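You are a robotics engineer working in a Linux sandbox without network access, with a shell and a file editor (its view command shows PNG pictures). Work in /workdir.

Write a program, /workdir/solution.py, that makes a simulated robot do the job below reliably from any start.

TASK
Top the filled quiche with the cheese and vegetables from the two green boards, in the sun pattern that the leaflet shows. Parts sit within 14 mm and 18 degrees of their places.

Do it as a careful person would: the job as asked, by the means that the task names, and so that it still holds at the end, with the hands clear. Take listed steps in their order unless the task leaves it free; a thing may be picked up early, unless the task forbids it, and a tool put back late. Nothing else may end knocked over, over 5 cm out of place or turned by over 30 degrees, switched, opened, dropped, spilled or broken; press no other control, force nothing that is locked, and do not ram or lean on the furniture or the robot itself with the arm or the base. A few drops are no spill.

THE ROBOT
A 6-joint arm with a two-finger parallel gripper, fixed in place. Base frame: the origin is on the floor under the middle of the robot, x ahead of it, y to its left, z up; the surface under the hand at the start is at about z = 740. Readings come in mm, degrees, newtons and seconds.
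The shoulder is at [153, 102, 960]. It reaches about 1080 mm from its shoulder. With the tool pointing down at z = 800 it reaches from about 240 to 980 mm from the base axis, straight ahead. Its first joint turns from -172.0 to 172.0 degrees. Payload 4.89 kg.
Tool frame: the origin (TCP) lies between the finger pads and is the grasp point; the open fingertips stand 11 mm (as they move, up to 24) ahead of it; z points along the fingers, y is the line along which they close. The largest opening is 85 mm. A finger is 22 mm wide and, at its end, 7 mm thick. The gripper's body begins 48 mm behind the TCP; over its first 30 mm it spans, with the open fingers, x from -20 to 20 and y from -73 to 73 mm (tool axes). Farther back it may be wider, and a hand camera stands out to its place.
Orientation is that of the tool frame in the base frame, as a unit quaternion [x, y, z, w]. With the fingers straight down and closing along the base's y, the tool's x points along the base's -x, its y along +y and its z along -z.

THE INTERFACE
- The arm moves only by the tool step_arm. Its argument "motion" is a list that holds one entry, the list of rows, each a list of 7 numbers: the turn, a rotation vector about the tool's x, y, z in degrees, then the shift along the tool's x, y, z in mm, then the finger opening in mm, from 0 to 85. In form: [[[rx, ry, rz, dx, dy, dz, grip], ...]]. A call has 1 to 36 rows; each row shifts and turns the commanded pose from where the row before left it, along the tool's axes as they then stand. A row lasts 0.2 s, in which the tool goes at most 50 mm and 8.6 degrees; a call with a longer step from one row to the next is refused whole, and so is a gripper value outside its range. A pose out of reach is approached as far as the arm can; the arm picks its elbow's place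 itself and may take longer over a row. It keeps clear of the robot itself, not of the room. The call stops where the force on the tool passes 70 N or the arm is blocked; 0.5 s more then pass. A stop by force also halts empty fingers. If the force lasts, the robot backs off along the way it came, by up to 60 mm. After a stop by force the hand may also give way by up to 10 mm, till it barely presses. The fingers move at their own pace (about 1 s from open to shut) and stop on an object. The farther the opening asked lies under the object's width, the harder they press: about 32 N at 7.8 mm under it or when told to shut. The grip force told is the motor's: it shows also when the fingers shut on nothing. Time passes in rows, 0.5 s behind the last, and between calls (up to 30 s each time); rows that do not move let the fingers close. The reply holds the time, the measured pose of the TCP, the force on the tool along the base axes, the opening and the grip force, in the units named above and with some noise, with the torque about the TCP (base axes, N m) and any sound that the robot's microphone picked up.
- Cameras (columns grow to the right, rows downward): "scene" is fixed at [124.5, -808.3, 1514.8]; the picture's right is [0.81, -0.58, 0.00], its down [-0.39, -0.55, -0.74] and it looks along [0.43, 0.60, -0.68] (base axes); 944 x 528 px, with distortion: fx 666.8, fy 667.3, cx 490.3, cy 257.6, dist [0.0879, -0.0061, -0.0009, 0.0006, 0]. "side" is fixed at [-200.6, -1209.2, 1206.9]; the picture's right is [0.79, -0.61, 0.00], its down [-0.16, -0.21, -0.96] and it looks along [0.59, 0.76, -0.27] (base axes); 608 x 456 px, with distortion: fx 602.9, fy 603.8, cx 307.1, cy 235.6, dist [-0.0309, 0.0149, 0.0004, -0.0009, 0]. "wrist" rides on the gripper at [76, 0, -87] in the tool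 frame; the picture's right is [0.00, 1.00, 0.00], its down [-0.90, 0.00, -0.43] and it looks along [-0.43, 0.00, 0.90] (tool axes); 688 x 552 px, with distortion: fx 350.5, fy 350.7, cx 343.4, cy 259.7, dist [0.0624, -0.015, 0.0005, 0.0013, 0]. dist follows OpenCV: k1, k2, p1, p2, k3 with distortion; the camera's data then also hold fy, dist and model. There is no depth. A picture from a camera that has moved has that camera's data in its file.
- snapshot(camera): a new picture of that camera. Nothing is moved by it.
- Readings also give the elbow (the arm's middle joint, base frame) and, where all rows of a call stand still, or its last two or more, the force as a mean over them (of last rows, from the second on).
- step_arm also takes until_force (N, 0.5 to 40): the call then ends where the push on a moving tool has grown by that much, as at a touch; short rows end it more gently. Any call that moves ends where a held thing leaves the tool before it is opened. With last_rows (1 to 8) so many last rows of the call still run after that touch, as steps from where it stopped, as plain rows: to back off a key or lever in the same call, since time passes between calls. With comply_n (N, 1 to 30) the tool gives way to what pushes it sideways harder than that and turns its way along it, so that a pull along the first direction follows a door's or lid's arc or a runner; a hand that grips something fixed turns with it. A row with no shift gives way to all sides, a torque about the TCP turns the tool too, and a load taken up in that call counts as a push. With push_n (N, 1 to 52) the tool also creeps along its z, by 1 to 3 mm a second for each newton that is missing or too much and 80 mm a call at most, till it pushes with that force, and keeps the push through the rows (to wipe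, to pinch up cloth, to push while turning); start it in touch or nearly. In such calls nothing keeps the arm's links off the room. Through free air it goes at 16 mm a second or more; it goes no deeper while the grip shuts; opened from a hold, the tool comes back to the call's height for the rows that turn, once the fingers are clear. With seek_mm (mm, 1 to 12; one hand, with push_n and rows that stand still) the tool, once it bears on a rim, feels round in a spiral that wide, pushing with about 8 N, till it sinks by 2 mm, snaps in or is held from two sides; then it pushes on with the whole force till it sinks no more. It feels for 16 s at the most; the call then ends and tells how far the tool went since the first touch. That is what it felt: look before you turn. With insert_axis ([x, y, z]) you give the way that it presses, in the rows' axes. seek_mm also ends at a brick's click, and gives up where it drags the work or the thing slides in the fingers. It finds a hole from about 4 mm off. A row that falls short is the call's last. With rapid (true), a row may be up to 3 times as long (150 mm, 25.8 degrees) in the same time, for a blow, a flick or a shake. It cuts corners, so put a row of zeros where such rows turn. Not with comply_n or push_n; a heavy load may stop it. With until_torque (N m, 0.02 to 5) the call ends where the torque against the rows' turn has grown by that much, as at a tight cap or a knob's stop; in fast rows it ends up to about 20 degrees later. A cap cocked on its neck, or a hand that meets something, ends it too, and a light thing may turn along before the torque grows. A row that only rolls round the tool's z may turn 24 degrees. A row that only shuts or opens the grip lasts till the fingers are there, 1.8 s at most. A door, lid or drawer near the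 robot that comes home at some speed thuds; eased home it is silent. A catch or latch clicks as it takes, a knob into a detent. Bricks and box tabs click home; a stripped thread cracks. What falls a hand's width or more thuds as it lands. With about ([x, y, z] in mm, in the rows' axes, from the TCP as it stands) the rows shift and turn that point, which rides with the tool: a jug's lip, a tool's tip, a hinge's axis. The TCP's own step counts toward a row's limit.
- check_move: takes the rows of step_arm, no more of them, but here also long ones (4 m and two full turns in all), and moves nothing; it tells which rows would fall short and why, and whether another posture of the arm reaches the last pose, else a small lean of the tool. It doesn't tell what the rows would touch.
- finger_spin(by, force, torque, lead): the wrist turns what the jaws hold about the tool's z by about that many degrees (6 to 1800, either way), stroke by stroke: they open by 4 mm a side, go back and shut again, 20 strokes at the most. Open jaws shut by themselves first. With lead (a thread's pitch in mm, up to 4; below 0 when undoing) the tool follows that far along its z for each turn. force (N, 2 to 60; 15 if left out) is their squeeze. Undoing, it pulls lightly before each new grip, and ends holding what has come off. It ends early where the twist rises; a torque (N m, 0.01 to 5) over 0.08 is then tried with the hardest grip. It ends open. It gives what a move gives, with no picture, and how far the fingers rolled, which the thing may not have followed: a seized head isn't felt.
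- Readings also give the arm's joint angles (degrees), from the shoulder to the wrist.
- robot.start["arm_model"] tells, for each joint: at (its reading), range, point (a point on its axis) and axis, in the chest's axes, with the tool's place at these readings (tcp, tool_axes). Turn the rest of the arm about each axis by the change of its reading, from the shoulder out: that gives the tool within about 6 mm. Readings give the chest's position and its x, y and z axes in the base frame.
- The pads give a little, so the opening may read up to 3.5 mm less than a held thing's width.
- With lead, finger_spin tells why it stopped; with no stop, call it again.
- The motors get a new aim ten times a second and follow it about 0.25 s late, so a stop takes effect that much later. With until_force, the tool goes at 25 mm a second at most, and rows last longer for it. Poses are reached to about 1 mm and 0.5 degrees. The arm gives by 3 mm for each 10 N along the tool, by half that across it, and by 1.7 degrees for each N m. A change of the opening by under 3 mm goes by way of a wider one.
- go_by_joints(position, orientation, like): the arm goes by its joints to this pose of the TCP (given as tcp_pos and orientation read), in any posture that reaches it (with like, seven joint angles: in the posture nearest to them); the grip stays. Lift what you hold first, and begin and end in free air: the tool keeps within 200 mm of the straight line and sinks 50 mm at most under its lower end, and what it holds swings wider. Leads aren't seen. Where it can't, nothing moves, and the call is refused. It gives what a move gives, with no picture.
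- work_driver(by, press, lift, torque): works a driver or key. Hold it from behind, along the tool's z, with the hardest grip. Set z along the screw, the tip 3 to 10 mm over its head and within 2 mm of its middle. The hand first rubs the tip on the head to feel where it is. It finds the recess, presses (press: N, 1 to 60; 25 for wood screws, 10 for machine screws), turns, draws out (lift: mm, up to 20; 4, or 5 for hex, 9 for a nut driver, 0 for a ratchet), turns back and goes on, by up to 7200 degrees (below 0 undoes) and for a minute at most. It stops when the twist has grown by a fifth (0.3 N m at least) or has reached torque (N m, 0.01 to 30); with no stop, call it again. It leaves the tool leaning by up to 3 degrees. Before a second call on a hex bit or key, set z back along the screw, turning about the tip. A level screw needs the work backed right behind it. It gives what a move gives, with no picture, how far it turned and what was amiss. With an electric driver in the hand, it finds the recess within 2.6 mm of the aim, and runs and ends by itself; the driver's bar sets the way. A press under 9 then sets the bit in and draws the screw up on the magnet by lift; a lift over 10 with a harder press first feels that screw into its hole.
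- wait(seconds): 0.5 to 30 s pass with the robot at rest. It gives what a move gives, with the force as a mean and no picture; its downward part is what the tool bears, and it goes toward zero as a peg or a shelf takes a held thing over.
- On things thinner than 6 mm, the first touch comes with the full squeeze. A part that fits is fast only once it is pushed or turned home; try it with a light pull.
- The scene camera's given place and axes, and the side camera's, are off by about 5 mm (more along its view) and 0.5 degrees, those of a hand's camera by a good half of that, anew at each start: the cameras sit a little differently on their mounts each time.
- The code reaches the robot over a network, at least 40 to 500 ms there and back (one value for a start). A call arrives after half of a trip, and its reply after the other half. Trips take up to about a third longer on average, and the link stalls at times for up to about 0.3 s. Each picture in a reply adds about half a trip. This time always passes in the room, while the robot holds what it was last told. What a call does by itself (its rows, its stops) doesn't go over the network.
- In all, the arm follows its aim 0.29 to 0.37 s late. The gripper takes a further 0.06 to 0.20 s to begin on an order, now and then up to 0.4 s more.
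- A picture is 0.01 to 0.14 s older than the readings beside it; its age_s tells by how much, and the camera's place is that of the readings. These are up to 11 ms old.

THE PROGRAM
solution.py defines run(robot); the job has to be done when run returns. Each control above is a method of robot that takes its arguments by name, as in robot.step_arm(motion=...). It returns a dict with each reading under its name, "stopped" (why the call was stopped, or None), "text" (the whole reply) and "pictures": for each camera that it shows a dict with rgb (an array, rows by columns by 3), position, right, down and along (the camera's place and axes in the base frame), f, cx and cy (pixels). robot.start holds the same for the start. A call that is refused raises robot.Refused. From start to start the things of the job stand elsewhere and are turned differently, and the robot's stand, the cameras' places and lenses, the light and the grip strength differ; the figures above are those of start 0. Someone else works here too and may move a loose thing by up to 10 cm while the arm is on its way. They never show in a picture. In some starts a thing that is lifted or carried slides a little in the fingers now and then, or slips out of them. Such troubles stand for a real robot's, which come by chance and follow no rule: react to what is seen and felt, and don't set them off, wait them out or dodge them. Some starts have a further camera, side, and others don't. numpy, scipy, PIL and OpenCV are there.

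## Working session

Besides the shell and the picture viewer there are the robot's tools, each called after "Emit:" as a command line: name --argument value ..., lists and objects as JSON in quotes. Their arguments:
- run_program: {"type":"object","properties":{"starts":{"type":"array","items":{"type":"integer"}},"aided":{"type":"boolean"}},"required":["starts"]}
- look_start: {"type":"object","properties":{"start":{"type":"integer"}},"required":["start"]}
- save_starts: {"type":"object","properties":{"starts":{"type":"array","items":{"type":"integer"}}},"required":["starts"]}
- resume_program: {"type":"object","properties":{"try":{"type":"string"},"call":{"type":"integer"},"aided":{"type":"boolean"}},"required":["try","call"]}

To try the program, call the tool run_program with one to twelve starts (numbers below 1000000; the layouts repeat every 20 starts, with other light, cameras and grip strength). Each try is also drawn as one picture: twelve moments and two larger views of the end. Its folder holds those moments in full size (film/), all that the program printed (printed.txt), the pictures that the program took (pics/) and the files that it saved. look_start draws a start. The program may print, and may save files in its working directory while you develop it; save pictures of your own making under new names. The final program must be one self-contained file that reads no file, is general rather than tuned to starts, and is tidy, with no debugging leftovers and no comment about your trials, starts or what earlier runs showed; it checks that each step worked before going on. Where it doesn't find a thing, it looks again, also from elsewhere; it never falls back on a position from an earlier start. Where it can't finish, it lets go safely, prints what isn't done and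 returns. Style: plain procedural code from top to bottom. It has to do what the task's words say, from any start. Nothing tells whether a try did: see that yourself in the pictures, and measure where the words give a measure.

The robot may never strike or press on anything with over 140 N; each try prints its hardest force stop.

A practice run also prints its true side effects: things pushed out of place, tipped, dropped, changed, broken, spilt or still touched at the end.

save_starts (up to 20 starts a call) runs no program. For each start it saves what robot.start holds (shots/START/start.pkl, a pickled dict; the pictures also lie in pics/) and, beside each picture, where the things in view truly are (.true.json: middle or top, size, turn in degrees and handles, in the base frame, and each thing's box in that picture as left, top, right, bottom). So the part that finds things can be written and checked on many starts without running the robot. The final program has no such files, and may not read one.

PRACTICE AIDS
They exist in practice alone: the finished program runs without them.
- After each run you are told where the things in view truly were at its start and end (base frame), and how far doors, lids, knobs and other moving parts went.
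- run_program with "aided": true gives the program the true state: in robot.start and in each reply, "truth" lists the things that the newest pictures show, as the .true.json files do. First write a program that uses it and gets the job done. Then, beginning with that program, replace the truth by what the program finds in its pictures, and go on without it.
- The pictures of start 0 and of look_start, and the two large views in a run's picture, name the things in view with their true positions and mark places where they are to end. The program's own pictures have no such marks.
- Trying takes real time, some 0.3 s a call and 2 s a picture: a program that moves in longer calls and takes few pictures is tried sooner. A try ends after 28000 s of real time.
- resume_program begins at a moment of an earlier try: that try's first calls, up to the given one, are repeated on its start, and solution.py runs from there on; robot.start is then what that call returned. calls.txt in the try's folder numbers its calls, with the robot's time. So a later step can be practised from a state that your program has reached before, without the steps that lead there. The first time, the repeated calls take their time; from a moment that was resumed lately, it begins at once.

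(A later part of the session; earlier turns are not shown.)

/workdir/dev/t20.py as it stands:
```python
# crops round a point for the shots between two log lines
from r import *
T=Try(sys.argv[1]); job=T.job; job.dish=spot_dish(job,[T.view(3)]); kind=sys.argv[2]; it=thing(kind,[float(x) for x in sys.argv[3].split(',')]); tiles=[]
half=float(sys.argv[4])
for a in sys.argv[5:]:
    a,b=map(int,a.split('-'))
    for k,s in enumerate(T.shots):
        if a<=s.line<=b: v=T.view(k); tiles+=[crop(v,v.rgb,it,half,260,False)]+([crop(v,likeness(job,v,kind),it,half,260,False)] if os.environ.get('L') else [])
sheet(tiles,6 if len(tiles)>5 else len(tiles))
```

Emit:
run_program --starts '[50,51,52,53,54,57,59]'

```text
start 50: the program ran to its end; ended at 865 s after 489 calls; force stops 0; side effects: none; picture: runs/016_start50/film.png
truly, at the start (base frame, mm): filled quiche middle [626.0, 0.0, 754.0], turned -90.0 degrees; aubergine slice middle [436.0, 61.0, 745.0], turned -96.0 degrees; goat cheese slice middle [712.0, -173.0, 754.0], turned 40.0 degrees; courgette slice middle [857.0, -294.0, 745.0], turned 114.0 degrees; thick tomato slice middle [497.0, 338.0, 753.0], turned -71.0 degrees; yellow pepper strip middle [421.0, -307.0, 744.0], turned -75.0 degrees; black olive ring middle [649.0, -355.0, 753.0], turned 79.0 degrees; thick tomato slice middle [450.0, -53.0, 744.0], turned -37.0 degrees; yellow pepper strip middle [518.0, -204.0, 753.0], turned 80.0 degrees; black olive ring middle [631.0, -400.0, 744.0], turned 148.0 degrees; thick tomato slice middle [617.0, 383.0, 750.0], turned -143.0 degrees; yellow pepper strip middle [808.0, -124.0, 744.0], turned 105.0 degrees; black olive ring middle [797.0, 30.0, 744.0], turned -83.0 degrees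; thick tomato slice middle [516.0, 203.0, 753.0], turned -159.0 degrees; yellow pepper strip middle [436.0, -161.0, 749.0], turned 134.0 degrees; black olive ring middle [621.0, -512.0, 744.0], turned 109.0 degrees
truly, at the end (base frame, mm): filled quiche middle [626.0, 0.0, 754.0], turned -90.0 degrees; aubergine slice middle [623.0, 0.0, 768.0], turned -95.0 degrees; goat cheese slice middle [626.0, 0.0, 778.0], turned 55.0 degrees; courgette slice middle [625.0, 0.0, 788.0], turned 129.0 degrees; thick tomato slice middle [701.0, 0.0, 767.0], turned -101.0 degrees; yellow pepper strip middle [681.0, -39.0, 767.0], turned -37.0 degrees; black olive ring middle [650.0, -73.0, 776.0], turned 96.0 degrees; thick tomato slice middle [650.0, 72.0, 767.0], turned 64.0 degrees; yellow pepper strip middle [603.0, 68.0, 767.0], turned 109.0 degrees; black olive ring middle [563.0, -45.0, 776.0], turned -165.0 degrees; thick tomato slice middle [562.0, -47.0, 767.0], turned 164.0 degrees; yellow pepper strip middle [553.0, 0.0, 767.0], turned -179.0 degrees; black olive ring middle [702.0, 1.0, 776.0], turned -89.0 degrees; thick tomato slice middle [650.0, -72.0, 767.0], turned 115.0 degrees; yellow pepper strip middle [604.0, -69.0, 767.0], turned -107.0 degrees; black olive ring middle [563.0, 45.0, 776.0], turned 162.0 degrees
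The quiche is topped.
calls 489 clock 864.5 cpu 79

start 51: the program ran to its end; ended at 718 s after 471 calls; force stops 0; side effects: none; picture: runs/016_start51/film.png
truly, at the start (base frame, mm): filled quiche middle [676.0, -150.0, 754.0], turned -90.0 degrees; aubergine slice middle [789.0, 81.0, 754.0], turned 37.0 degrees; goat cheese slice middle [849.0, -116.0, 745.0], turned -9.0 degrees; courgette slice middle [546.0, -375.0, 754.0], turned 151.0 degrees; thick tomato slice middle [522.0, 148.0, 753.0], turned 163.0 degrees; yellow pepper strip middle [854.0, -399.0, 744.0], turned 68.0 degrees; black olive ring middle [568.0, -439.0, 753.0], turned 151.0 degrees; thick tomato slice middle [492.0, -36.0, 744.0], turned -168.0 degrees; yellow pepper strip middle [619.0, -498.0, 753.0], turned -116.0 degrees; black olive ring middle [507.0, -526.0, 749.0], turned -31.0 degrees; thick tomato slice middle [814.0, 342.0, 744.0], turned -72.0 degrees; yellow pepper strip middle [513.0, -441.0, 753.0], turned 36.0 degrees; black olive ring middle [564.0, -559.0, 744.0], turned 8.0 degrees; thick tomato slice middle [559.0, 52.0, 753.0], turned -71.0 degrees; yellow pepper strip middle [501.0, -208.0, 744.0], turned 54.0 degrees; black olive ring middle [615.0, -309.0, 749.0], turned 24.0 degrees
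truly, at the end (base frame, mm): filled quiche middle [676.0, -150.0, 754.0], turned -90.0 degrees; aubergine slice middle [677.0, -151.0, 768.0], turned 7.0 degrees; goat cheese slice middle [677.0, -149.0, 778.0], turned -24.0 degrees; courgette slice middle [677.0, -149.0, 788.0], turned 165.0 degrees; thick tomato slice middle [751.0, -150.0, 767.0], turned 164.0 degrees; yellow pepper strip middle [653.0, -82.0, 767.0], turned 110.0 degrees; black olive ring middle [699.0, -224.0, 776.0], turned -178.0 degrees; thick tomato slice middle [613.0, -105.0, 767.0], turned -174.0 degrees; yellow pepper strip middle [654.0, -213.0, 767.0], turned -109.0 degrees; black olive ring middle [751.0, -150.0, 776.0], turned 62.0 degrees; thick tomato slice middle [614.0, -197.0, 767.0], turned -66.0 degrees; yellow pepper strip middle [731.0, -110.0, 767.0], turned 34.0 degrees; black olive ring middle [699.0, -77.0, 776.0], turned 101.0 degrees; thick tomato slice middle [700.0, -221.0, 767.0], turned -173.0 degrees; yellow pepper strip middle [602.0, -151.0, 767.0], turned -179.0 degrees; black olive ring middle [612.0, -104.0, 776.0], turned 105.0 degrees
The quiche is topped.
calls 471 clock 718.3 cpu 81

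start 52: the program ran to its end; ended at 853 s after 573 calls; force stops 0; side effects: none; picture: runs/016_start52/film.png
truly, at the start (base frame, mm): filled quiche middle [711.0, -5.0, 754.0], turned 1.0 degrees; aubergine slice middle [863.0, 501.0, 745.0], turned 124.0 degrees; goat cheese slice middle [871.0, -214.0, 750.0], turned -20.0 degrees; courgette slice middle [646.0, -381.0, 752.0], turned -121.0 degrees; thick tomato slice middle [698.0, 176.0, 753.0], turned 122.0 degrees; yellow pepper strip middle [744.0, -194.0, 753.0], turned -98.0 degrees; black olive ring middle [823.0, -488.0, 744.0], turned 136.0 degrees; thick tomato slice middle [701.0, 331.0, 753.0], turned -40.0 degrees; yellow pepper strip middle [809.0, -281.0, 753.0], turned -109.0 degrees; black olive ring middle [532.0, -110.0, 744.0], turned -25.0 degrees; thick tomato slice middle [971.0, 407.0, 744.0], turned 154.0 degrees; yellow pepper strip middle [519.0, -3.0, 744.0], turned 65.0 degrees; black olive ring middle [682.0, -499.0, 744.0], turned -93.0 degrees; thick tomato slice middle [664.0, 456.0, 744.0], turned -152.0 degrees; yellow pepper strip middle [735.0, -313.0, 753.0], turned 19.0 degrees; black olive ring middle [912.0, -411.0, 744.0], turned 168.0 degrees
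truly, at the end (base frame, mm): filled quiche middle [711.0, -5.0, 754.0], turned 1.0 degrees; aubergine slice middle [710.0, -5.0, 768.0], turned 78.0 degrees; goat cheese slice middle [712.0, -4.0, 778.0], turned -17.0 degrees; courgette slice middle [710.0, -4.0, 788.0], turned -44.0 degrees; thick tomato slice middle [647.0, 41.0, 767.0], turned 85.0 degrees; yellow pepper strip middle [763.0, -45.0, 767.0], turned -39.0 degrees; black olive ring middle [787.0, -4.0, 776.0], turned 157.0 degrees; thick tomato slice middle [787.0, -5.0, 767.0], turned -54.0 degrees; yellow pepper strip middle [689.0, 64.0, 767.0], turned 109.0 degrees; black olive ring middle [649.0, -51.0, 776.0], turned -79.0 degrees; thick tomato slice middle [735.0, 68.0, 767.0], turned 166.0 degrees; yellow pepper strip middle [638.0, -5.0, 767.0], turned -179.0 degrees; black olive ring middle [733.0, -79.0, 776.0], turned -51.0 degrees; thick tomato slice middle [734.0, -76.0, 767.0], turned 106.0 degrees; yellow pepper strip middle [691.0, -68.0, 767.0], turned -109.0 degrees; black olive ring middle [648.0, 41.0, 776.0], turned -171.0 degrees
The quiche is topped.
calls 573 clock 852.6 cpu 103

start 53: the program ran to its end; ended at 808 s after 470 calls; force stops 0; side effects: none; picture: runs/016_start53/film.png
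truly, at the start (base frame, mm): filled quiche middle [772.0, 16.0, 754.0], turned -90.0 degrees; aubergine slice middle [840.0, 240.0, 754.0], turned -84.0 degrees; goat cheese slice middle [868.0, -445.0, 745.0], turned -81.0 degrees; courgette slice middle [623.0, -386.0, 750.0], turned -144.0 degrees; thick tomato slice middle [736.0, 394.0, 750.0], turned 133.0 degrees; yellow pepper strip middle [657.0, -217.0, 753.0], turned -59.0 degrees; black olive ring middle [653.0, -301.0, 753.0], turned -99.0 degrees; thick tomato slice middle [655.0, 392.0, 750.0], turned 168.0 degrees; yellow pepper strip middle [968.0, -300.0, 744.0], turned -124.0 degrees; black olive ring middle [842.0, -325.0, 753.0], turned -70.0 degrees; thick tomato slice middle [913.0, 221.0, 752.0], turned -4.0 degrees; yellow pepper strip middle [760.0, -246.0, 753.0], turned -67.0 degrees; black olive ring middle [595.0, -94.0, 744.0], turned 119.0 degrees; thick tomato slice middle [744.0, 253.0, 753.0], turned 50.0 degrees; yellow pepper strip middle [919.0, -243.0, 751.0], turned 177.0 degrees; black olive ring middle [856.0, -265.0, 753.0], turned -29.0 degrees
truly, at the end (base frame, mm): filled quiche middle [772.0, 16.0, 754.0], turned -90.0 degrees; aubergine slice middle [772.0, 15.0, 768.0], turned -114.0 degrees; goat cheese slice middle [773.0, 15.0, 778.0], turned -66.0 degrees; courgette slice middle [773.0, 16.0, 788.0], turned -116.0 degrees; thick tomato slice middle [795.0, -56.0, 767.0], turned -30.0 degrees; yellow pepper strip middle [827.0, -26.0, 767.0], turned -39.0 degrees; black olive ring middle [710.0, -30.0, 776.0], turned -74.0 degrees; thick tomato slice middle [795.0, 88.0, 767.0], turned 137.0 degrees; yellow pepper strip middle [750.0, 85.0, 767.0],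 turned 109.0 degrees; black olive ring middle [796.0, -57.0, 776.0], turned -50.0 degrees; thick tomato slice middle [848.0, 15.0, 767.0], turned -36.0 degrees; yellow pepper strip middle [828.0, 57.0, 767.0], turned 34.0 degrees; black olive ring middle [709.0, 61.0, 776.0], turned 140.0 degrees; thick tomato slice middle [709.0, 62.0, 767.0], turned -37.0 degrees; yellow pepper strip middle [700.0, 16.0, 767.0], turned -178.0 degrees; black olive ring middle [796.0, 89.0, 776.0], turned -3.0 degrees
Looking again, because the move ended early (stopped in row 6: the held thing left the tool; the commanded pose is now the measured one).
The quiche is topped.
calls 470 clock 808.0 cpu 79

start 54: the program ran to its end; ended at 1149 s after 661 calls; force stops 0; side effects: none; picture: runs/016_start54/film.png
truly, at the start (base frame, mm): filled quiche middle [767.0, -33.0, 754.0], turned -89.0 degrees; aubergine slice middle [976.0, 225.0, 745.0], turned 55.0 degrees; goat cheese slice middle [581.0, -213.0, 745.0], turned 51.0 degrees; courgette slice middle [734.0, -210.0, 752.0], turned -6.0 degrees; thick tomato slice middle [585.0, 299.0, 753.0], turned 178.0 degrees; yellow pepper strip middle [870.0, -472.0, 744.0], turned 179.0 degrees; black olive ring middle [592.0, -142.0, 744.0], turned -31.0 degrees; thick tomato slice middle [826.0, 147.0, 753.0], turned 24.0 degrees; yellow pepper strip middle [593.0, -36.0, 744.0], turned -53.0 degrees; black olive ring middle [621.0, -535.0, 744.0], turned 51.0 degrees; thick tomato slice middle [697.0, 166.0, 753.0], turned 133.0 degrees; yellow pepper strip middle [636.0, -459.0, 745.0], turned -173.0 degrees; black olive ring middle [650.0, -253.0, 753.0], turned -54.0 degrees; thick tomato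 slice middle [657.0, 339.0, 751.0], turned -92.0 degrees; yellow pepper strip middle [587.0, -365.0, 749.0], turned -148.0 degrees; black olive ring middle [647.0, -291.0, 753.0], turned 47.0 degrees
truly, at the end (base frame, mm): filled quiche middle [767.0, -33.0, 754.0], turned -89.0 degrees; aubergine slice middle [768.0, -36.0, 768.0], turned 41.0 degrees; goat cheese slice middle [767.0, -32.0, 778.0], turned 66.0 degrees; courgette slice middle [766.0, -34.0, 788.0], turned 73.0 degrees; thick tomato slice middle [788.0, -105.0, 767.0], turned 121.0 degrees; yellow pepper strip middle [745.0, 33.0, 767.0], turned 109.0 degrees; black olive ring middle [705.0, 13.0, 776.0], turned -5.0 degrees; thick tomato slice middle [704.0, -79.0, 767.0], turned 60.0 degrees; yellow pepper strip middle [821.0, -73.0, 767.0], turned -38.0 degrees; black olive ring middle [791.0, 40.0, 776.0], turned 84.0 degrees; thick tomato slice middle [702.0, 12.0, 767.0], turned 82.0 degrees; yellow pepper strip middle [745.0, -103.0, 767.0], turned -107.0 degrees; black olive ring middle [790.0, -108.0, 776.0], turned -46.0 degrees; thick tomato slice middle [842.0, -35.0, 767.0], turned 173.0 degrees; yellow pepper strip middle [823.0, 6.0, 767.0], turned 34.0 degrees; black olive ring middle [704.0, -80.0, 776.0], turned 68.0 degrees
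Looking again, because the move ended early (stopped in row 9: the held thing left the tool; the commanded pose is now the measured one).
The quiche is topped.
calls 661 clock 1148.6 cpu 92

start 57: the program ran to its end; ended at 716 s after 487 calls; force stops 0; side effects: none; picture: runs/016_start57/film.png
truly, at the start (base frame, mm): filled quiche middle [678.0, -57.0, 754.0], turned -91.0 degrees; aubergine slice middle [801.0, 442.0, 745.0], turned -126.0 degrees; goat cheese slice middle [772.0, -273.0, 754.0], turned 78.0 degrees; courgette slice middle [785.0, -332.0, 754.0], turned 35.0 degrees; thick tomato slice middle [508.0, 59.0, 744.0], turned -176.0 degrees; yellow pepper strip middle [476.0, -15.0, 744.0], turned 94.0 degrees; black olive ring middle [565.0, -417.0, 753.0], turned 179.0 degrees; thick tomato slice middle [493.0, 191.0, 751.0], turned -9.0 degrees; yellow pepper strip middle [581.0, -216.0, 753.0], turned 9.0 degrees; black olive ring middle [616.0, -416.0, 753.0], turned 65.0 degrees; thick tomato slice middle [873.0, 186.0, 744.0], turned -93.0 degrees; yellow pepper strip middle [873.0, -353.0, 744.0], turned -70.0 degrees; black olive ring middle [886.0, -230.0, 744.0], turned 109.0 degrees; thick tomato slice middle [791.0, 133.0, 753.0], turned -58.0 degrees; yellow pepper strip middle [501.0, -119.0, 744.0], turned -35.0 degrees; black olive ring middle [661.0, -477.0, 744.0], turned 24.0 degrees
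truly, at the end (base frame, mm): filled quiche middle [678.0, -57.0, 754.0], turned -91.0 degrees; aubergine slice middle [676.0, -58.0, 768.0], turned -156.0 degrees; goat cheese slice middle [676.0, -56.0, 778.0], turned 85.0 degrees; courgette slice middle [677.0, -57.0, 788.0], turned 51.0 degrees; thick tomato slice middle [613.0, -11.0, 767.0], turned 163.0 degrees; yellow pepper strip middle [604.0, -58.0, 767.0], turned -180.0 degrees; black olive ring middle [701.0, 15.0, 776.0], turned -155.0 degrees; thick tomato slice middle [702.0, 17.0, 767.0], turned -119.0 degrees; yellow pepper strip middle [733.0, -97.0, 767.0], turned -37.0 degrees; black olive ring middle [702.0, -132.0, 776.0], turned 83.0 degrees; thick tomato slice middle [700.0, -130.0, 767.0], turned -135.0 degrees; yellow pepper strip middle [657.0, -122.0, 767.0], turned -109.0 degrees; black olive ring middle [754.0, -57.0, 776.0], turned 115.0 degrees; thick tomato slice middle [615.0, -103.0, 767.0], turned -22.0 degrees; yellow pepper strip middle [733.0, -18.0, 767.0], turned 34.0 degrees; black olive ring middle [614.0, -104.0, 776.0], turned 55.0 degrees
The quiche is topped.
calls 487 clock 716.0 cpu 82

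start 59: the program ran to its end; ended at 675 s after 479 calls; force stops 0; side effects: none; picture: runs/016_start59/film.png
truly, at the start (base frame, mm): filled quiche middle [750.0, -85.0, 754.0], turned -92.0 degrees; aubergine slice middle [855.0, 186.0, 754.0], turned -50.0 degrees; goat cheese slice middle [712.0, -583.0, 745.0], turned 107.0 degrees; courgette slice middle [825.0, -336.0, 754.0], turned 150.0 degrees; thick tomato slice middle [622.0, 222.0, 753.0], turned -89.0 degrees; yellow pepper strip middle [664.0, -429.0, 753.0], turned 49.0 degrees; black olive ring middle [608.0, -276.0, 753.0], turned -178.0 degrees; thick tomato slice middle [571.0, 13.0, 744.0], turned 153.0 degrees; yellow pepper strip middle [600.0, -324.0, 753.0], turned -14.0 degrees; black olive ring middle [572.0, -73.0, 744.0], turned -168.0 degrees; thick tomato slice middle [722.0, 282.0, 752.0], turned -14.0 degrees; yellow pepper strip middle [908.0, -480.0, 744.0], turned 98.0 degrees; black olive ring middle [566.0, -429.0, 753.0], turned 88.0 degrees; thick tomato slice middle [628.0, 140.0, 753.0], turned -41.0 degrees; yellow pepper strip middle [829.0, -285.0, 753.0], turned -174.0 degrees; black olive ring middle [692.0, -254.0, 749.0], turned 6.0 degrees
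truly, at the end (base frame, mm): filled quiche middle [750.0, -85.0, 754.0], turned -92.0 degrees; aubergine slice middle [751.0, -84.0, 768.0], turned -64.0 degrees; goat cheese slice middle [753.0, -84.0, 778.0], turned 137.0 degrees; courgette slice middle [750.0, -84.0, 788.0], turned 164.0 degrees; thick tomato slice middle [686.0, -39.0, 767.0], turned -140.0 degrees; yellow pepper strip middle [728.0, -16.0, 767.0], turned 110.0 degrees; black olive ring middle [825.0, -83.0, 776.0], turned -147.0 degrees; thick tomato slice middle [773.0, -156.0, 767.0], turned 127.0 degrees; yellow pepper strip middle [805.0, -124.0, 767.0], turned -38.0 degrees; black olive ring middle [686.0, -130.0, 776.0], turned -170.0 degrees; thick tomato slice middle [774.0, -12.0, 767.0], turned -15.0 degrees; yellow pepper strip middle [725.0, -156.0, 767.0], turned -106.0 degrees; black olive ring middle [687.0, -40.0, 776.0], turned 112.0 degrees; thick tomato slice middle [824.0, -84.0, 767.0], turned -41.0 degrees; yellow pepper strip middle [675.0, -85.0, 767.0], turned -180.0 degrees; black olive ring middle [774.0, -12.0, 776.0], turned -120.0 degrees
The quiche is topped.
calls 479 clock 674.7 cpu 74
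```

```bash
cd /workdir; python dev/res.py 016 | cut -c1-230
```

```text
== 016_start50 moves 18 surveys 1
640 The quiche is topped.
== 016_start51 moves 18 surveys 1
58  hover [-0.1 -0.2 -0. ] 1.0 0.44
116  final aubergine [ 1.7 -1.2 2.8] 0.37
123  examine courgette [ 676.8 -148.4 786.9] -> [ 677.2 -149.3 785.5] tilt 0.0 yaw 16.0 q 0.5 
601  final aubergine [ 1.5 -1.2 3.4] 0.42
619 The quiche is topped.
== 016_start52 moves 21 surveys 1
536  down [647.2 -50.1 775.5] left 3.0 17.3
651  final aubergine [-0.2 0.4 4.1] 0.49
807 The quiche is topped.
== 016_start53 moves 19 surveys 1
210 plan pepper cost 21.4 w 63 open 81 lean 10 j6 1 -> [ 775. -211. 753.] tilt 0 lean 10 cost 14.3 drop 2
221 Looking again, because the move ended early (stopped in row 6: the held thing left the tool; the commanded pose is now the measured one).
260  examine pepper [ 778.5 -214.5 749. ] -> [ 796.5 -210.9 753.6] tilt 0.0 yaw -156.0 q 0.9 [0.24, 0.69]
619 The quiche is topped.
== 016_start54 moves 25 surveys 1
166 plan pepper cost 22.4 w 63 open 81 lean 20 j6 -27 -> [ 756. -282. 753.] tilt 0 lean 20 cost 12.9 drop 0
258  examine pepper [ 638.1 -460.6 748.7] -> [ 636.2 -459.5 744.9] tilt 180.0 yaw -174.0 q 0.79 [0.36, 0.67]
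282  examine pepper [ 697.5 -362.5 753.5] -> [ 697.5 -362.7 752.9] tilt 180.0 yaw 150.0 q 0.85 [0.4, 0.72]
320  examine pepper [ 697.5 -362.7 752.9] -> [ 696.9 -362.5 754.1] tilt 180.0 yaw 149.0 q 0.82 [0.41, 0.7]
321 plan pepper cost 36.6 w 63 open 81 lean 50 j6 -81 -> [ 756. -262. 756.] tilt 90 lean 40 cost 21.3 drop 7
351  examine pepper [ 755.9 -260. 755.5] -> [ 755.9 -260.2 754.8] tilt 90.0 yaw 61.0 q 0.82 [0.47, 0.56]
352 plan pepper cost 25.1 w 63 open 81 lean 20 j6 -1 -> [ 776. -300. 755.] tilt 30 lean 40 cost 21.8 drop 9
487 Looking again, because the move ended early (stopped in row 9: the held thing left the tool; the commanded pose is now the measured one).
731  final tomato [-6.1 12. 2.4] 0.59
738  examine tomato [791. 40.4 767.5] -> [784. 50. 767.3] tilt 0.0 yaw 27.0 q 0.8 
760 plan olive cost 22.4 w 17 open 35 lean 0 j6 -5 -> [682. 164. 753.] tilt 0 lean 0 cost 20.0 drop 0
873  final aubergine [ 0.6 -2.3 5. ] 0.49
891 The quiche is topped.
== 016_start57 moves 19 surveys 1
241 plan pepper cost 26.1 w 63 open 81 lean 50 j6 62 -> [ 567. -294. 755.] tilt 30 lean 10 cost 14.6 drop 0
641 The quiche is topped.
== 016_start59 moves 19 surveys 1
109  examine courgette [750. -84.4 787.5] -> [749.3 -84. 785.5] tilt 0.0 yaw 15.0 q 0.54 
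458 plan olive cost 21.8 w 17 open 35 lean 30 j6 -127 -> [ 745. -310. 755.] tilt 30 lean 30 cost 19.2 drop 4
612  final aubergine [0.9 0.3 4.2] 0.46
614  final pepper [-5. 0.4 4.5] 0.74
630 The quiche is topped.
```

```bash
cd /workdir; f() { sed -n "$2" runs/016_start$1/log.txt | grep -v "snap\]" | cut -c1-175; echo ------; }; f 51 88,125p; grep -n "^plan" runs/016_start52/log.txt | cut -c1-130; f 52 520,560p
```

```text
    [71 step t=126.1 tcp=[545.0, -374.5, 803.3] F=[0.3, 0.6, -0.4] op=49.2 ff=0.0 rows=2 g=49.0 uf=None  ]
  hover [-0.  0. -0.] 1.0 0.72
    [73 step t=127.4 tcp=[547.0, -375.6, 803.5] F=[0.1, -0.2, -0.4] op=49.2 ff=0.1 rows=1 g=49.0 uf=None  ]
    [74 step t=129.2 tcp=[546.3, -374.0, 780.7] F=[-0.7, 1.3, -0.4] op=49.2 ff=0.0 rows=5 g=49.0 uf=4  ]
    [75 step t=131.0 tcp=[546.0, -374.4, 774.7] F=[0.2, -0.2, 0.9] op=49.2 ff=0.1 rows=5 g=49.0 uf=3  ]
    [76 step t=133.6 tcp=[546.0, -374.4, 774.9] F=[-0.1, -0.7, -0.1] op=30.9 ff=20.1 rows=2 g=25.0 uf=None  ]
  left 0.7 grip 25.0 30.9
    [77 step t=135.2 tcp=[546.3, -374.2, 804.5] F=[0.4, 0.4, -0.2] op=30.9 ff=20.4 rows=4 g=25.0 uf=None  ]
    [78 step t=137.6 tcp=[676.0, -151.2, 837.5] F=[-0.1, 0.2, -0.7] op=30.9 ff=20.4 rows=8 g=25.0 uf=None  ]
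  in hand [1.4 0.  0.3] [-0.  1. -0.] 0.0 30.9 dish [ 675.6 -149.9  754.5] 0.96
    [80 step t=138.9 tcp=[676.0, -149.4, 837.7] F=[-0.3, 0.2, -0.6] op=30.9 ff=20.0 rows=1 g=25.0 uf=None  ]
    [81 step t=140.7 tcp=[674.3, -150.2, 814.2] F=[0.8, 0.6, 0.3] op=30.9 ff=20.6 rows=5 g=25.0 uf=4  ]
    [82 step t=142.9 tcp=[676.6, -148.9, 808.5] F=[1.0, 0.1, 0.9] op=30.9 ff=19.9 rows=7 g=25.0 uf=3 stopped in row 7: the force on the tool changed by as much as was asked; t
  down [ 675.6 -149.9  787.5] left 0.7 30.9
    [83 step t=144.9 tcp=[676.6, -148.9, 808.6] F=[-0.2, -0.1, 0.4] op=36.9 ff=0.0 rows=2 g=37.0 uf=None  ]
    [84 step t=146.7 tcp=[676.4, -149.0, 848.9] F=[1.1, 0.2, 0.5] op=36.9 ff=0.0 rows=5 g=37.0 uf=None  ]
    [85 step t=148.2 tcp=[663.6, -147.6, 856.6] F=[-0.5, -0.1, -0.5] op=84.9 ff=0.0 rows=3 g=85.0 uf=None  ]
    [87 step t=149.9 tcp=[743.8, -165.9, 868.1] F=[-0.8, -0.2, 0.0] op=84.9 ff=0.1 rows=3 g=85.0 uf=None  ]
  examine courgette [ 675.6 -149.9  787.5] -> [ 676.8 -148.4  786.9] tilt 14.0 yaw 16.0 q 0.7 
    [89 step t=151.8 tcp=[650.2, -220.3, 883.8] F=[0.8, 0.1, -0.2] op=84.9 ff=0.1 rows=3 g=85.0 uf=None  ]
    [91 step t=153.5 tcp=[701.7, -149.5, 881.7] F=[0.4, -0.1, -1.0] op=84.9 ff=0.1 rows=3 g=85.0 uf=None  ]
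    [93 step t=155.2 tcp=[651.5, -80.6, 885.4] F=[-0.4, 0.2, 0.2] op=84.9 ff=0.1 rows=3 g=85.0 uf=None  ]
  final aubergine [ 1.7 -1.2  2.8] 0.37
    [95 step t=157.0 tcp=[719.3, -75.1, 878.0] F=[0.1, 0.2, 0.0] op=84.9 ff=0.1 rows=3 g=85.0 uf=None  ]
    [97 step t=158.7 tcp=[664.3, -146.0, 857.2] F=[0.1, -0.7, 0.0] op=84.9 ff=0.1 rows=3 g=85.0 uf=None  ]
    [99 step t=160.4 tcp=[745.2, -165.9, 866.1] F=[0.5, -1.2, 0.0] op=84.9 ff=0.0 rows=3 g=85.0 uf=None  ]
  examine courgette [ 676.8 -148.4  786.9] -> [ 677.2 -149.3  785.5] tilt 0.0 yaw 16.0 q 0.5 
    [101 step t=163.2 tcp=[561.4, -147.7, 836.0] F=[0.0, 0.2, -0.5] op=84.9 ff=0.1 rows=6 g=85.0 uf=None  ]
------
25:plan aubergine cost 5.2 w 56 open 74 lean 10 j6 -6 -> [711.  -6. 768.] tilt 0 lean 10 cost 0.2 drop 0
61:plan cheese cost 1.5 w 42 open 60 lean 16 j6 -4 -> [711.  -5. 778.] tilt 0 lean 0 cost 0.0 drop 0
92:plan courgette cost 3.5 w 31 open 49 lean 25 j6 35 -> [711.  -5. 788.] tilt 0 lean 0 cost 0.2 drop 0
123:plan pepper cost 2.0 w 12 open 30 lean 0 j6 71 -> [767. -46. 767.] tilt 0 lean 0 cost 0.1 drop 0
154:plan pepper cost 1.8 w 12 open 30 lean 0 j6 97 -> [640.  -5. 767.] tilt 0 lean 0 cost 0.1 drop 0
185:plan pepper cost 2.7 w 12 open 30 lean 0 j6 29 -> [767.  36. 767.] tilt 0 lean 0 cost 0.1 drop 0
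216:plan pepper cost 1.9 w 12 open 30 lean 0 j6 -102 -> [689.  61. 767.] tilt 0 lean 0 cost 0.2 drop 0
247:plan pepper cost 1.9 w 12 open 30 lean 0 j6 -55 -> [689. -71. 767.] tilt 0 lean 0 cost 0.3 drop 0
278:plan tomato cost 1.6 w 52 open 70 lean 0 j6 4 -> [650.  41. 767.] tilt 0 lean 0 cost 0.1 drop 0
312:plan tomato cost 1.8 w 52 open 70 lean 0 j6 4 -> [648. -49. 767.] tilt 0 lean 0 cost 0.3 drop 0
346:plan tomato cost 2.2 w 52 open 70 lean 0 j6 2 -> [786.  -6. 767.] tilt 0 lean 0 cost 0.1 drop 0
377:plan tomato cost 2.1 w 52 open 70 lean 0 j6 -3 -> [734. -78. 767.] tilt 0 lean 0 cost 0.2 drop 0
408:plan tomato cost 7.0 w 52 open 70 lean 20 j6 1 -> [734.  68. 767.] tilt 0 lean 20 cost 1.0 drop 0
439:plan olive cost 2.8 w 17 open 35 lean 0 j6 2 -> [734.  68. 776.] tilt 0 lean 0 cost 0.9 drop 0
470:plan olive cost 2.8 w 17 open 35 lean 0 j6 -4 -> [648. -50. 776.] tilt 0 lean 0 cost 1.0 drop 0
520:plan olive cost 6.7 w 17 open 35 lean 9 j6 -15 -> [648. -51. 776.] tilt 0 lean 20 cost 3.0 drop 2
571:plan olive cost 6.6 w 17 open 35 lean 8 j6 -12 -> [648. -51. 776.] tilt 0 lean 20 cost 3.0 drop 2
622:plan olive cost 6.6 w 17 open 35 lean 8 j6 -10 -> [648. -51. 776.] tilt 0 lean 20 cost 3.0 drop 2
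672:plan olive cost 4.3 w 17 open 35 lean 10 j6 -8 -> [648.  40. 776.] tilt 0 lean 10 cost 0.2 drop 0
729:plan olive cost 2.6 w 17 open 35 lean 0 j6 6 -> [734. -79. 776.] tilt 0 lean 0 cost 1.6 drop 0
760:plan olive cost 3.3 w 17 open 35 lean 0 j6 -5 -> [787.  -5. 776.] tilt 0 lean 0 cost 2.1 drop 2
plan olive cost 6.7 w 17 open 35 lean 9 j6 -15 -> [648. -51. 776.] tilt 0 lean 20 cost 3.0 drop 2
    [397 step t=605.1 tcp=[649.8, -54.7, 829.8] F=[0.3, -0.1, -0.7] op=35.1 ff=0.0 rows=3 g=34.6 uf=None  ]
  hover [ 0.3 -0.2 -0. ] 1.0 0.72
    [399 step t=606.4 tcp=[649.1, -53.6, 829.9] F=[-0.4, -0.7, -0.4] op=35.1 ff=0.1 rows=1 g=34.6 uf=None  ]
    [400 step t=608.1 tcp=[649.0, -53.6, 806.3] F=[0.2, -0.2, 0.0] op=35.1 ff=0.0 rows=5 g=34.6 uf=4  ]
    [401 step t=609.9 tcp=[650.3, -53.3, 798.9] F=[-0.4, -0.6, 0.3] op=35.1 ff=0.0 rows=5 g=34.6 uf=3  ]
    [402 step t=612.2 tcp=[650.3, -53.3, 798.9] F=[0.2, 0.1, 0.3] op=17.3 ff=21.0 rows=2 g=10.6 uf=None  ]
  left -0.1 grip 10.600000000000001 17.3
    [403 step t=613.6 tcp=[649.8, -54.1, 829.5] F=[-0.5, -0.5, -0.3] op=17.3 ff=20.9 rows=3 g=10.6 uf=None  ]
    [404 step t=615.4 tcp=[642.1, -48.4, 828.9] F=[0.0, 0.2, 0.2] op=17.3 ff=21.4 rows=5 g=10.6 uf=None  ]
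  in hand [-0.2  0.1 -0.1] [ 0. -1. -0.] 0.93 17.3 dish [709.5  -4.9 754.5] 0.96
    [406 step t=616.6 tcp=[639.6, -46.6, 829.0] F=[0.8, -0.6, -0.1] op=17.3 ff=21.5 rows=1 g=10.6 uf=None  ]
    [407 step t=618.6 tcp=[640.5, -47.0, 806.3] F=[0.0, -0.3, -0.2] op=17.3 ff=21.3 rows=5 g=10.6 uf=4  ]
    [408 step t=620.4 tcp=[640.2, -46.6, 801.7] F=[-0.3, -0.8, -0.3] op=17.3 ff=21.9 rows=8 g=10.6 uf=3 stopped in row 6: the force on the tool changed by as much as was asked
    [409 step t=621.6 tcp=[639.3, -46.4, 801.8] F=[0.0, -0.4, 0.6] op=17.3 ff=21.0 rows=2 g=10.6 uf=3 stopped in row 2: the force on the tool changed by as much as was asked; 
  down [647.2 -50.1 775.5] left 3.0 17.3
    [410 step t=623.0 tcp=[639.3, -46.4, 801.8] F=[0.2, -0.2, 0.1] op=22.9 ff=0.1 rows=2 g=22.6 uf=None  ]
    [411 step t=624.5 tcp=[640.6, -45.8, 841.7] F=[0.1, 0.3, 0.0] op=22.9 ff=0.1 rows=4 g=22.6 uf=None  ]
    [412 step t=626.0 tcp=[634.2, -49.4, 844.0] F=[0.9, -0.4, -0.1] op=85.3 ff=0.1 rows=3 g=85.0 uf=None  ]
    [414 step t=627.5 tcp=[718.6, -55.9, 854.1] F=[0.6, 0.4, 0.1] op=85.3 ff=0.0 rows=3 g=85.0 uf=None  ]
  examine olive [647.2 -50.1 775.5] -> [647.8 -50.9 775.1] tilt 26.0 yaw 44.0 q 0.88 
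    [416 step t=629.1 tcp=[684.3, -74.8, 886.2] F=[-0.2, 0.5, 0.0] op=85.3 ff=0.1 rows=2 g=85.0 uf=None  ]
    [418 step t=630.8 tcp=[735.5, -6.3, 883.4] F=[0.2, 0.5, -0.4] op=85.3 ff=0.0 rows=3 g=85.0 uf=None  ]
    [420 step t=632.4 tcp=[682.8, 67.0, 884.0] F=[-0.1, -0.1, 0.2] op=85.3 ff=0.0 rows=3 g=85.0 uf=None  ]
  final aubergine [-0.1  0.3  3.5] 0.53
  final courgette [-0.8  0.   3.3] 0.51
  final pepper [-2.2  1.5  1.9] 0.79
  final pepper [-2.1  0.3  3.7] 0.74
  final pepper [-0.6 -1.6  3.7] 0.74
  final pepper [1.  3.7 2.2] 0.84
  final pepper [2.4 3.2 3.3] 0.69
  final tomato [-1.7  1.9  3.4] 0.94
  final tomato [-1.8 -1.7  4.1] 0.91
  final tomato [1.3 0.2 3.2] 0.87
------
```

```bash
cd /workdir; f() { sed -n "$2" runs/016_start$1/log.txt | grep -v "snap\]" | cut -c1-175; echo ------; }; f 53 208,226p; f 54 470,505p; grep -n "^plan\|final\|examine tom" runs/016_start54/log.txt | tail -n +14 | cut -c1-130
```

```text
    [165 step t=293.4 tcp=[957.1, -296.2, 813.9] F=[-0.1, 0.4, -0.1] op=85.0 ff=0.0 rows=28 g=85.0 uf=None  ]
  examine pepper [ 967.4 -299.6  745.3] -> [ 967.8 -299.8  745.5] tilt 0.0 yaw -125.0 q 0.83 [0.27, 0.67]
plan pepper cost 21.4 w 63 open 81 lean 10 j6 1 -> [ 775. -211.  753.] tilt 0 lean 10 cost 14.3 drop 2
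    [167 step t=299.2 tcp=[968.8, -299.5, 791.4] F=[-0.1, -0.3, 0.0] op=81.0 ff=0.1 rows=18 g=81.0 uf=None  ]
  hover [-0.2  0.6 -0. ] 1.0 0.93
    [169 step t=300.4 tcp=[967.2, -300.3, 790.8] F=[-0.1, 0.5, -0.1] op=81.0 ff=0.1 rows=1 g=81.0 uf=None  ]
    [170 step t=302.1 tcp=[967.1, -300.3, 768.6] F=[-0.6, 0.2, 1.0] op=81.0 ff=0.1 rows=5 g=81.0 uf=4  ]
    [171 step t=303.9 tcp=[967.0, -298.8, 762.1] F=[-0.1, 0.5, 0.2] op=81.0 ff=0.0 rows=5 g=81.0 uf=3  ]
    [172 step t=306.2 tcp=[966.9, -298.9, 762.4] F=[0.5, -1.3, 1.1] op=64.4 ff=22.6 rows=2 g=57.0 uf=None  ]
  left 0.6 grip 57.0 64.4
    [173 step t=307.8 tcp=[967.0, -299.1, 792.2] F=[-0.1, 0.6, 0.1] op=64.4 ff=22.6 rows=4 g=57.0 uf=None  ]
    [174 step t=310.0 tcp=[778.4, -214.9, 801.5] F=[-0.3, 0.0, 0.2] op=57.4 ff=0.1 rows=6 g=57.0 uf=None stopped in row 6: the held thing left the tool; the commanded pose is 
Looking again, because the move ended early (stopped in row 6: the held thing left the tool; the commanded pose is now the measured one).
    [175 step t=311.6 tcp=[779.1, -214.5, 830.7] F=[0.6, -1.0, -1.2] op=57.4 ff=0.0 rows=4 g=57.0 uf=None  ]
    [176 step t=315.0 tcp=[801.5, -429.9, 816.2] F=[0.3, -0.2, 0.5] op=85.3 ff=0.2 rows=13 g=85.0 uf=None  ]
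    [178 step t=321.5 tcp=[802.2, -430.1, 817.1] F=[0.4, -0.4, 1.0] op=85.3 ff=0.1 rows=28 g=85.0 uf=None  ]
------
    [368 step t=672.7 tcp=[728.2, 299.1, 819.4] F=[-0.3, 0.5, -0.3] op=85.3 ff=0.1 rows=9 g=85.0 uf=None  ]
    [370 step t=674.8 tcp=[801.7, 334.4, 832.4] F=[0.3, -0.2, 0.3] op=85.3 ff=0.0 rows=3 g=85.0 uf=None  ]
    [372 step t=677.0 tcp=[728.2, 385.3, 841.4] F=[0.4, 0.3, -0.4] op=85.3 ff=0.0 rows=3 g=85.0 uf=None  ]
  examine tomato [739.5 304.5 751.1] -> [737.3 305.5 754.1] tilt 0.0 yaw -0.0 q 0.8 
plan tomato cost 1.7 w 52 open 70 lean 0 j6 -1 -> [790.  39. 767.] tilt 0 lean 0 cost 0.2 drop 0
    [374 step t=681.2 tcp=[738.8, 305.1, 802.2] F=[0.6, -0.8, 0.9] op=70.5 ff=0.0 rows=3 g=70.0 uf=None  ]
  hover [-0.3 -0.3  0. ] 1.0 0.83
    [376 step t=682.9 tcp=[738.0, 306.0, 800.9] F=[-0.3, -0.5, 0.0] op=70.5 ff=0.1 rows=1 g=70.0 uf=None  ]
    [377 step t=684.8 tcp=[736.2, 304.9, 779.3] F=[-1.0, -0.2, -0.6] op=70.5 ff=0.0 rows=5 g=70.0 uf=4  ]
    [378 step t=687.0 tcp=[737.8, 305.6, 771.7] F=[-0.4, 0.0, 0.5] op=70.5 ff=0.1 rows=6 g=70.0 uf=3  ]
    [379 step t=689.6 tcp=[737.8, 305.6, 772.0] F=[-0.5, -0.7, 0.0] op=50.9 ff=23.1 rows=2 g=46.0 uf=None  ]
  left 0.0 grip 46.0 50.9
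    [380 step t=691.4 tcp=[737.9, 305.8, 800.9] F=[0.9, 0.5, -1.2] op=50.9 ff=23.1 rows=4 g=46.0 uf=None  ]
    [381 step t=694.4 tcp=[791.0, 40.3, 815.0] F=[0.7, 0.9, -0.1] op=45.0 ff=0.0 rows=9 g=46.0 uf=None stopped in row 9: the held thing left the tool; the commanded pose is no
Looking again, because the move ended early (stopped in row 9: the held thing left the tool; the commanded pose is now the measured one).
    [382 step t=696.6 tcp=[789.4, 40.1, 844.6] F=[-0.5, -0.3, -0.6] op=46.1 ff=0.0 rows=3 g=46.0 uf=None  ]
    [383 step t=699.7 tcp=[647.9, 333.9, 829.5] F=[0.1, 0.0, -0.5] op=85.4 ff=0.0 rows=10 g=85.0 uf=None  ]
    [385 step t=701.8 tcp=[578.9, 292.5, 821.0] F=[-0.4, -0.1, -0.9] op=85.4 ff=0.1 rows=3 g=85.0 uf=None  ]
    [387 step t=704.0 tcp=[569.0, 381.1, 839.7] F=[0.4, 0.7, 0.0] op=85.4 ff=0.1 rows=3 g=85.0 uf=None  ]
  examine tomato [587.  298.4 750. ] -> [585.3 299.3 752.7] tilt 21.0 yaw 1.0 q 0.9 
plan tomato cost 4.9 w 52 open 70 lean 21 j6 4 -> [ 790. -106.  767.] tilt 0 lean 0 cost 2.2 drop 0
    [389 step t=708.9 tcp=[576.2, 301.3, 800.1] F=[-0.8, -0.2, 0.1] op=70.1 ff=0.0 rows=3 g=70.0 uf=None  ]
  hover [0.1 0.1 0. ] 1.0 0.85
    [391 step t=710.7 tcp=[578.0, 302.8, 798.9] F=[-0.2, 0.2, -0.9] op=70.1 ff=0.1 rows=1 g=70.0 uf=None  ]
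    [392 step t=712.6 tcp=[579.7, 300.5, 777.3] F=[0.0, 0.3, 0.4] op=70.1 ff=0.1 rows=5 g=70.0 uf=4  ]
    [393 step t=714.8 tcp=[578.6, 300.4, 767.7] F=[0.0, -0.8, -0.5] op=70.1 ff=0.0 rows=6 g=70.0 uf=3  ]
    [394 step t=717.4 tcp=[578.7, 300.4, 767.7] F=[-0.3, 0.2, -0.4] op=52.5 ff=23.3 rows=2 g=46.0 uf=None  ]
  left -1.3 grip 46.0 52.5
------
415:plan tomato cost 1.7 w 52 open 70 lean 0 j6 1 -> [705. -79. 767.] tilt 0 lean 0 cost 0.2 drop 0
438:  examine tomato [704.3 -79.3 767. ] -> [704.9 -79.2 766.8] tilt 0.0 yaw 36.0 q 0.89 
445:  examine tomato [699.7 163.5 752.3] -> [697.7 165.6 753.6] tilt 0.0 yaw -0.0 q 0.88 
446:plan tomato cost 1.7 w 52 open 70 lean 0 j6 3 -> [704.  11. 767.] tilt 0 lean 0 cost 0.2 drop 0
469:  examine tomato [704.2  11.7 767. ] -> [703.3  11.4 766.9] tilt 0.0 yaw -51.0 q 0.9 
476:  examine tomato [739.5 304.5 751.1] -> [737.3 305.5 754.1] tilt 0.0 yaw -0.0 q 0.8 
477:plan tomato cost 1.7 w 52 open 70 lean 0 j6 -1 -> [790.  39. 767.] tilt 0 lean 0 cost 0.2 drop 0
496:  examine tomato [587.  298.4 750. ] -> [585.3 299.3 752.7] tilt 21.0 yaw 1.0 q 0.9 
497:plan tomato cost 4.9 w 52 open 70 lean 21 j6 4 -> [ 790. -106.  767.] tilt 0 lean 0 cost 2.2 drop 0
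520:  examine tomato [ 790.3 -106.4  767. ] -> [ 789.2 -105.9  766.7] tilt 0.0 yaw -57.0 q 0.93 
527:  examine tomato [657.6 339.2 750.7] -> [657.6 339.1 750.8] tilt 14.0 yaw 1.0 q 0.77 
528:plan tomato cost 4.0 w 52 open 70 lean 4 j6 -71 -> [843. -34. 767.] tilt 0 lean 10 cost 3.0 drop 2
551:  examine tomato [842.5 -34.8 767. ] -> [843.1 -35.  766.7] tilt 0.0 yaw -90.0 q 0.9 
559:plan olive cost 2.5 w 17 open 35 lean 0 j6 35 -> [843. -35. 776.] tilt 0 lean 0 cost 0.0 drop 0
590:plan olive cost 2.4 w 17 open 35 lean 0 j6 3 -> [704.  11. 776.] tilt 0 lean 0 cost 0.0 drop 0
621:plan olive cost 2.2 w 17 open 35 lean 0 j6 -4 -> [ 790. -107.  776.] tilt 0 lean 0 cost 0.5 drop 0
657:plan olive cost 2.5 w 17 open 35 lean 0 j6 6 -> [704. -79. 776.] tilt 0 lean 0 cost 1.5 drop 0
688:plan olive cost 2.6 w 17 open 35 lean 0 j6 6 -> [790.  39. 776.] tilt 0 lean 0 cost 0.2 drop 0
723:  final aubergine [ 1.1 -2.3  3.3] 0.6
724:  final courgette [-1.1  0.4  3.4] 0.71
725:  final pepper [-0.7  1.9  2.1] 0.82
726:  final pepper [-3.1  0.5  2.8] 0.77
727:  final pepper [ 0.8 -1.8  3.6] 0.78
728:  final pepper [1.2 1.1 1.9] 0.91
729:  final pepper [ 1.  -2.8  2.5] 0.7
730:  final tomato [-1.2 -0.   4.1] 0.89
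731:  final tomato [-2.5  1.   2.8] 0.96
732:  final tomato [-6.1 12.   2.4] 0.59
739:  examine tomato [791.   40.4 767.5] -> [784.   50.  767.3] tilt 0.0 yaw 27.0 q 0.8 
740:  final tomato [-1.2  0.7  4.1] 0.91
741:  final tomato [ 0.1 -0.8  4. ] 0.91
742:  final olive [0.8 1.  3.2] 0.71
743:  final olive [0.8 1.5 3.2] 0.9
744:  final olive [ 0.4 -1.6  4.1] 0.77
745:  final olive [-0.9 -1.4  4.2] 0.89
746:  final olive [-0.   0.5  2.5] 0.78
753:  examine tomato [784.   50.  767.3] -> [783.5  49.9 767.2] tilt 0.0 yaw 27.0 q 0.79 
761:plan olive cost 22.4 w 17 open 35 lean 0 j6 -5 -> [682. 164. 753.] tilt 0 lean 0 cost 20.0 drop 0
791:  final aubergine [ 1.4 -2.4  2.3] 0.57
792:  final courgette [-1.   0.6  2.7] 0.66
793:  final pepper [-0.5  1.9  1.5] 0.83
794:  final pepper [-3.   0.6  1.7] 0.77
795:  final pepper [ 0.9 -1.5  3.1] 0.75
796:  final pepper [1.2 1.3 1.5] 0.9
797:  final pepper [ 1.  -3.3  2. ] 0.67
798:  final tomato [-0.9 -0.5  2.9] 0.85
799:  final tomato [-2.5  1.2  2. ] 0.95
800:  final tomato [-0.8  0.4  3.4] 0.9
801:  final tomato [ 0.4 -0.8  3.6] 0.91
802:  final olive [0.8 1.  2.9] 0.69
803:  final olive [0.8 1.7 2.1] 0.89
804:  final olive [ 1.2 -2.3  2.6] 0.73
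805:  final olive [-0.9 -1.8  3.2] 0.84
812:  examine tomato [783.8  49.8 767.2] -> [783.7  49.9 767.6] tilt 0.0 yaw 27.0 q 0.83 
813:plan tomato cost 5.6 w 52 open 70 lean 0 j6 -64 -> [791.  38. 767.] tilt 0 lean 0 cost 0.3 drop 0
836:  examine tomato [791.   39.9 767. ] -> [792.3  39.1 766.7] tilt 0.0 yaw -138.0 q 0.85 
844:plan olive cost 2.4 w 17 open 35 lean 0 j6 3 -> [791.  40. 776.] tilt 0 lean 0 cost 0.0 drop 0
874:  final aubergine [ 0.6 -2.3  5. ] 0.49
875:  final courgette [-1.7  0.4  5.2] 0.61
876:  final pepper [-1.5  2.1  3.7] 0.79
877:  final pepper [-3.2  0.4  4.4] 0.76
878:  final pepper [ 0.2 -2.2  4.5] 0.74
879:  final pepper [1.  0.5 3. ] 0.87
880:  final pepper [ 0.9 -2.2  3.4] 0.64
881:  final tomato [-1.2  0.4  5.3] 0.84
882:  final tomato [-2.6  0.6  3.9] 0.92
883:  final tomato [-1.8  1.3  5.4] 0.84
884:  final tomato [-0.2 -0.8  4.5] 0.81
885:  final olive [0.  0.6 4.1] 0.63
886:  final olive [0.7 1.1 4.3] 0.86
887:  final olive [-0.3 -1.3  5.3] 0.64
888:  final olive [-1.  -1.   5.6] 0.8
889:  final tomato [1.2 0.8 4.4] 0.88
890:  final olive [0.3 0.7 3.4] 0.75
```

```bash
cd /workdir; grep -n "examine olive\|  down" runs/016_start52/log.txt | sed -n 15,36p | cut -c1-120; cd dev; python t20.py 016_start52 olive 648,-51,775 35 480-660
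```

```text
455:  down [734.6  68.2 775.5] left 0.4 17.2
462:  examine olive [734.6  68.2 775.5] -> [735.1  66.8 774.5] tilt 0.0 yaw 12.0 q 0.78 
469:  examine olive [ 531.1 -112.   744.6] -> [ 531.4 -109.7  744.1] tilt 0.0 yaw 50.0 q 0.82 
486:  down [647.2 -50.2 775.5] left 0.3 17.2
493:  examine olive [647.2 -50.2 775.5] -> [646.4 -50.7 775.7] tilt 26.0 yaw 54.0 q 0.82 
519:  examine olive [646.4 -50.7 775.7] -> [646.3 -50.9 776.6] tilt 29.0 yaw 60.0 q 0.79 
537:  down [647.2 -50.1 775.5] left 3.0 17.3
544:  examine olive [647.2 -50.1 775.5] -> [647.8 -50.9 775.1] tilt 26.0 yaw 44.0 q 0.88 
570:  examine olive [647.8 -50.9 775.1] -> [647.7 -51.1 776.1] tilt 28.0 yaw 44.0 q 0.87 
588:  down [647.2 -50.4 775.5] left 2.5 16.9
595:  examine olive [647.2 -50.4 775.5] -> [648.9 -51.4 775.5] tilt 27.0 yaw 23.0 q 0.84 
621:  examine olive [648.9 -51.4 775.5] -> [648.6 -51.4 776.4] tilt 28.0 yaw 26.0 q 0.79 
638:  down [647.4 -50.5 775.5] left 2.5 16.7
645:  examine olive [647.4 -50.5 775.5] -> [649.1 -51.7 775.9] tilt 26.0 yaw 7.0 q 0.82 
671:  examine olive [ 909.  -410.5  748.8] -> [ 911.4 -411.4  744.6] tilt 0.0 yaw 33.0 q 0.81 
688:  down [647.3  40.7 775.5] left 0.8 16.6
695:  examine olive [647.3  40.7 775.5] -> [647.6  40.9 775.7] tilt 25.0 yaw 57.0 q 0.87 
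721:  examine olive [647.6  40.9 775.7] -> [647.6  40.4 774.4] tilt 0.0 yaw 57.0 q 0.72 
728:  examine olive [ 681.1 -499.8  746.5] -> [ 681.6 -500.   744.7] tilt 0.0 yaw 6.0 q 0.83 
745:  down [734.  -78.  775.5] left 0.8 16.9
752:  examine olive [734.  -78.  775.5] -> [733.6 -80.  774.1] tilt 0.0 yaw 48.0 q 0.8 
759:  examine olive [ 822.1 -488.8  745.9] -> [ 823.  -488.7  744.4] tilt 0.0 yaw 9.0 q 0.83 
```

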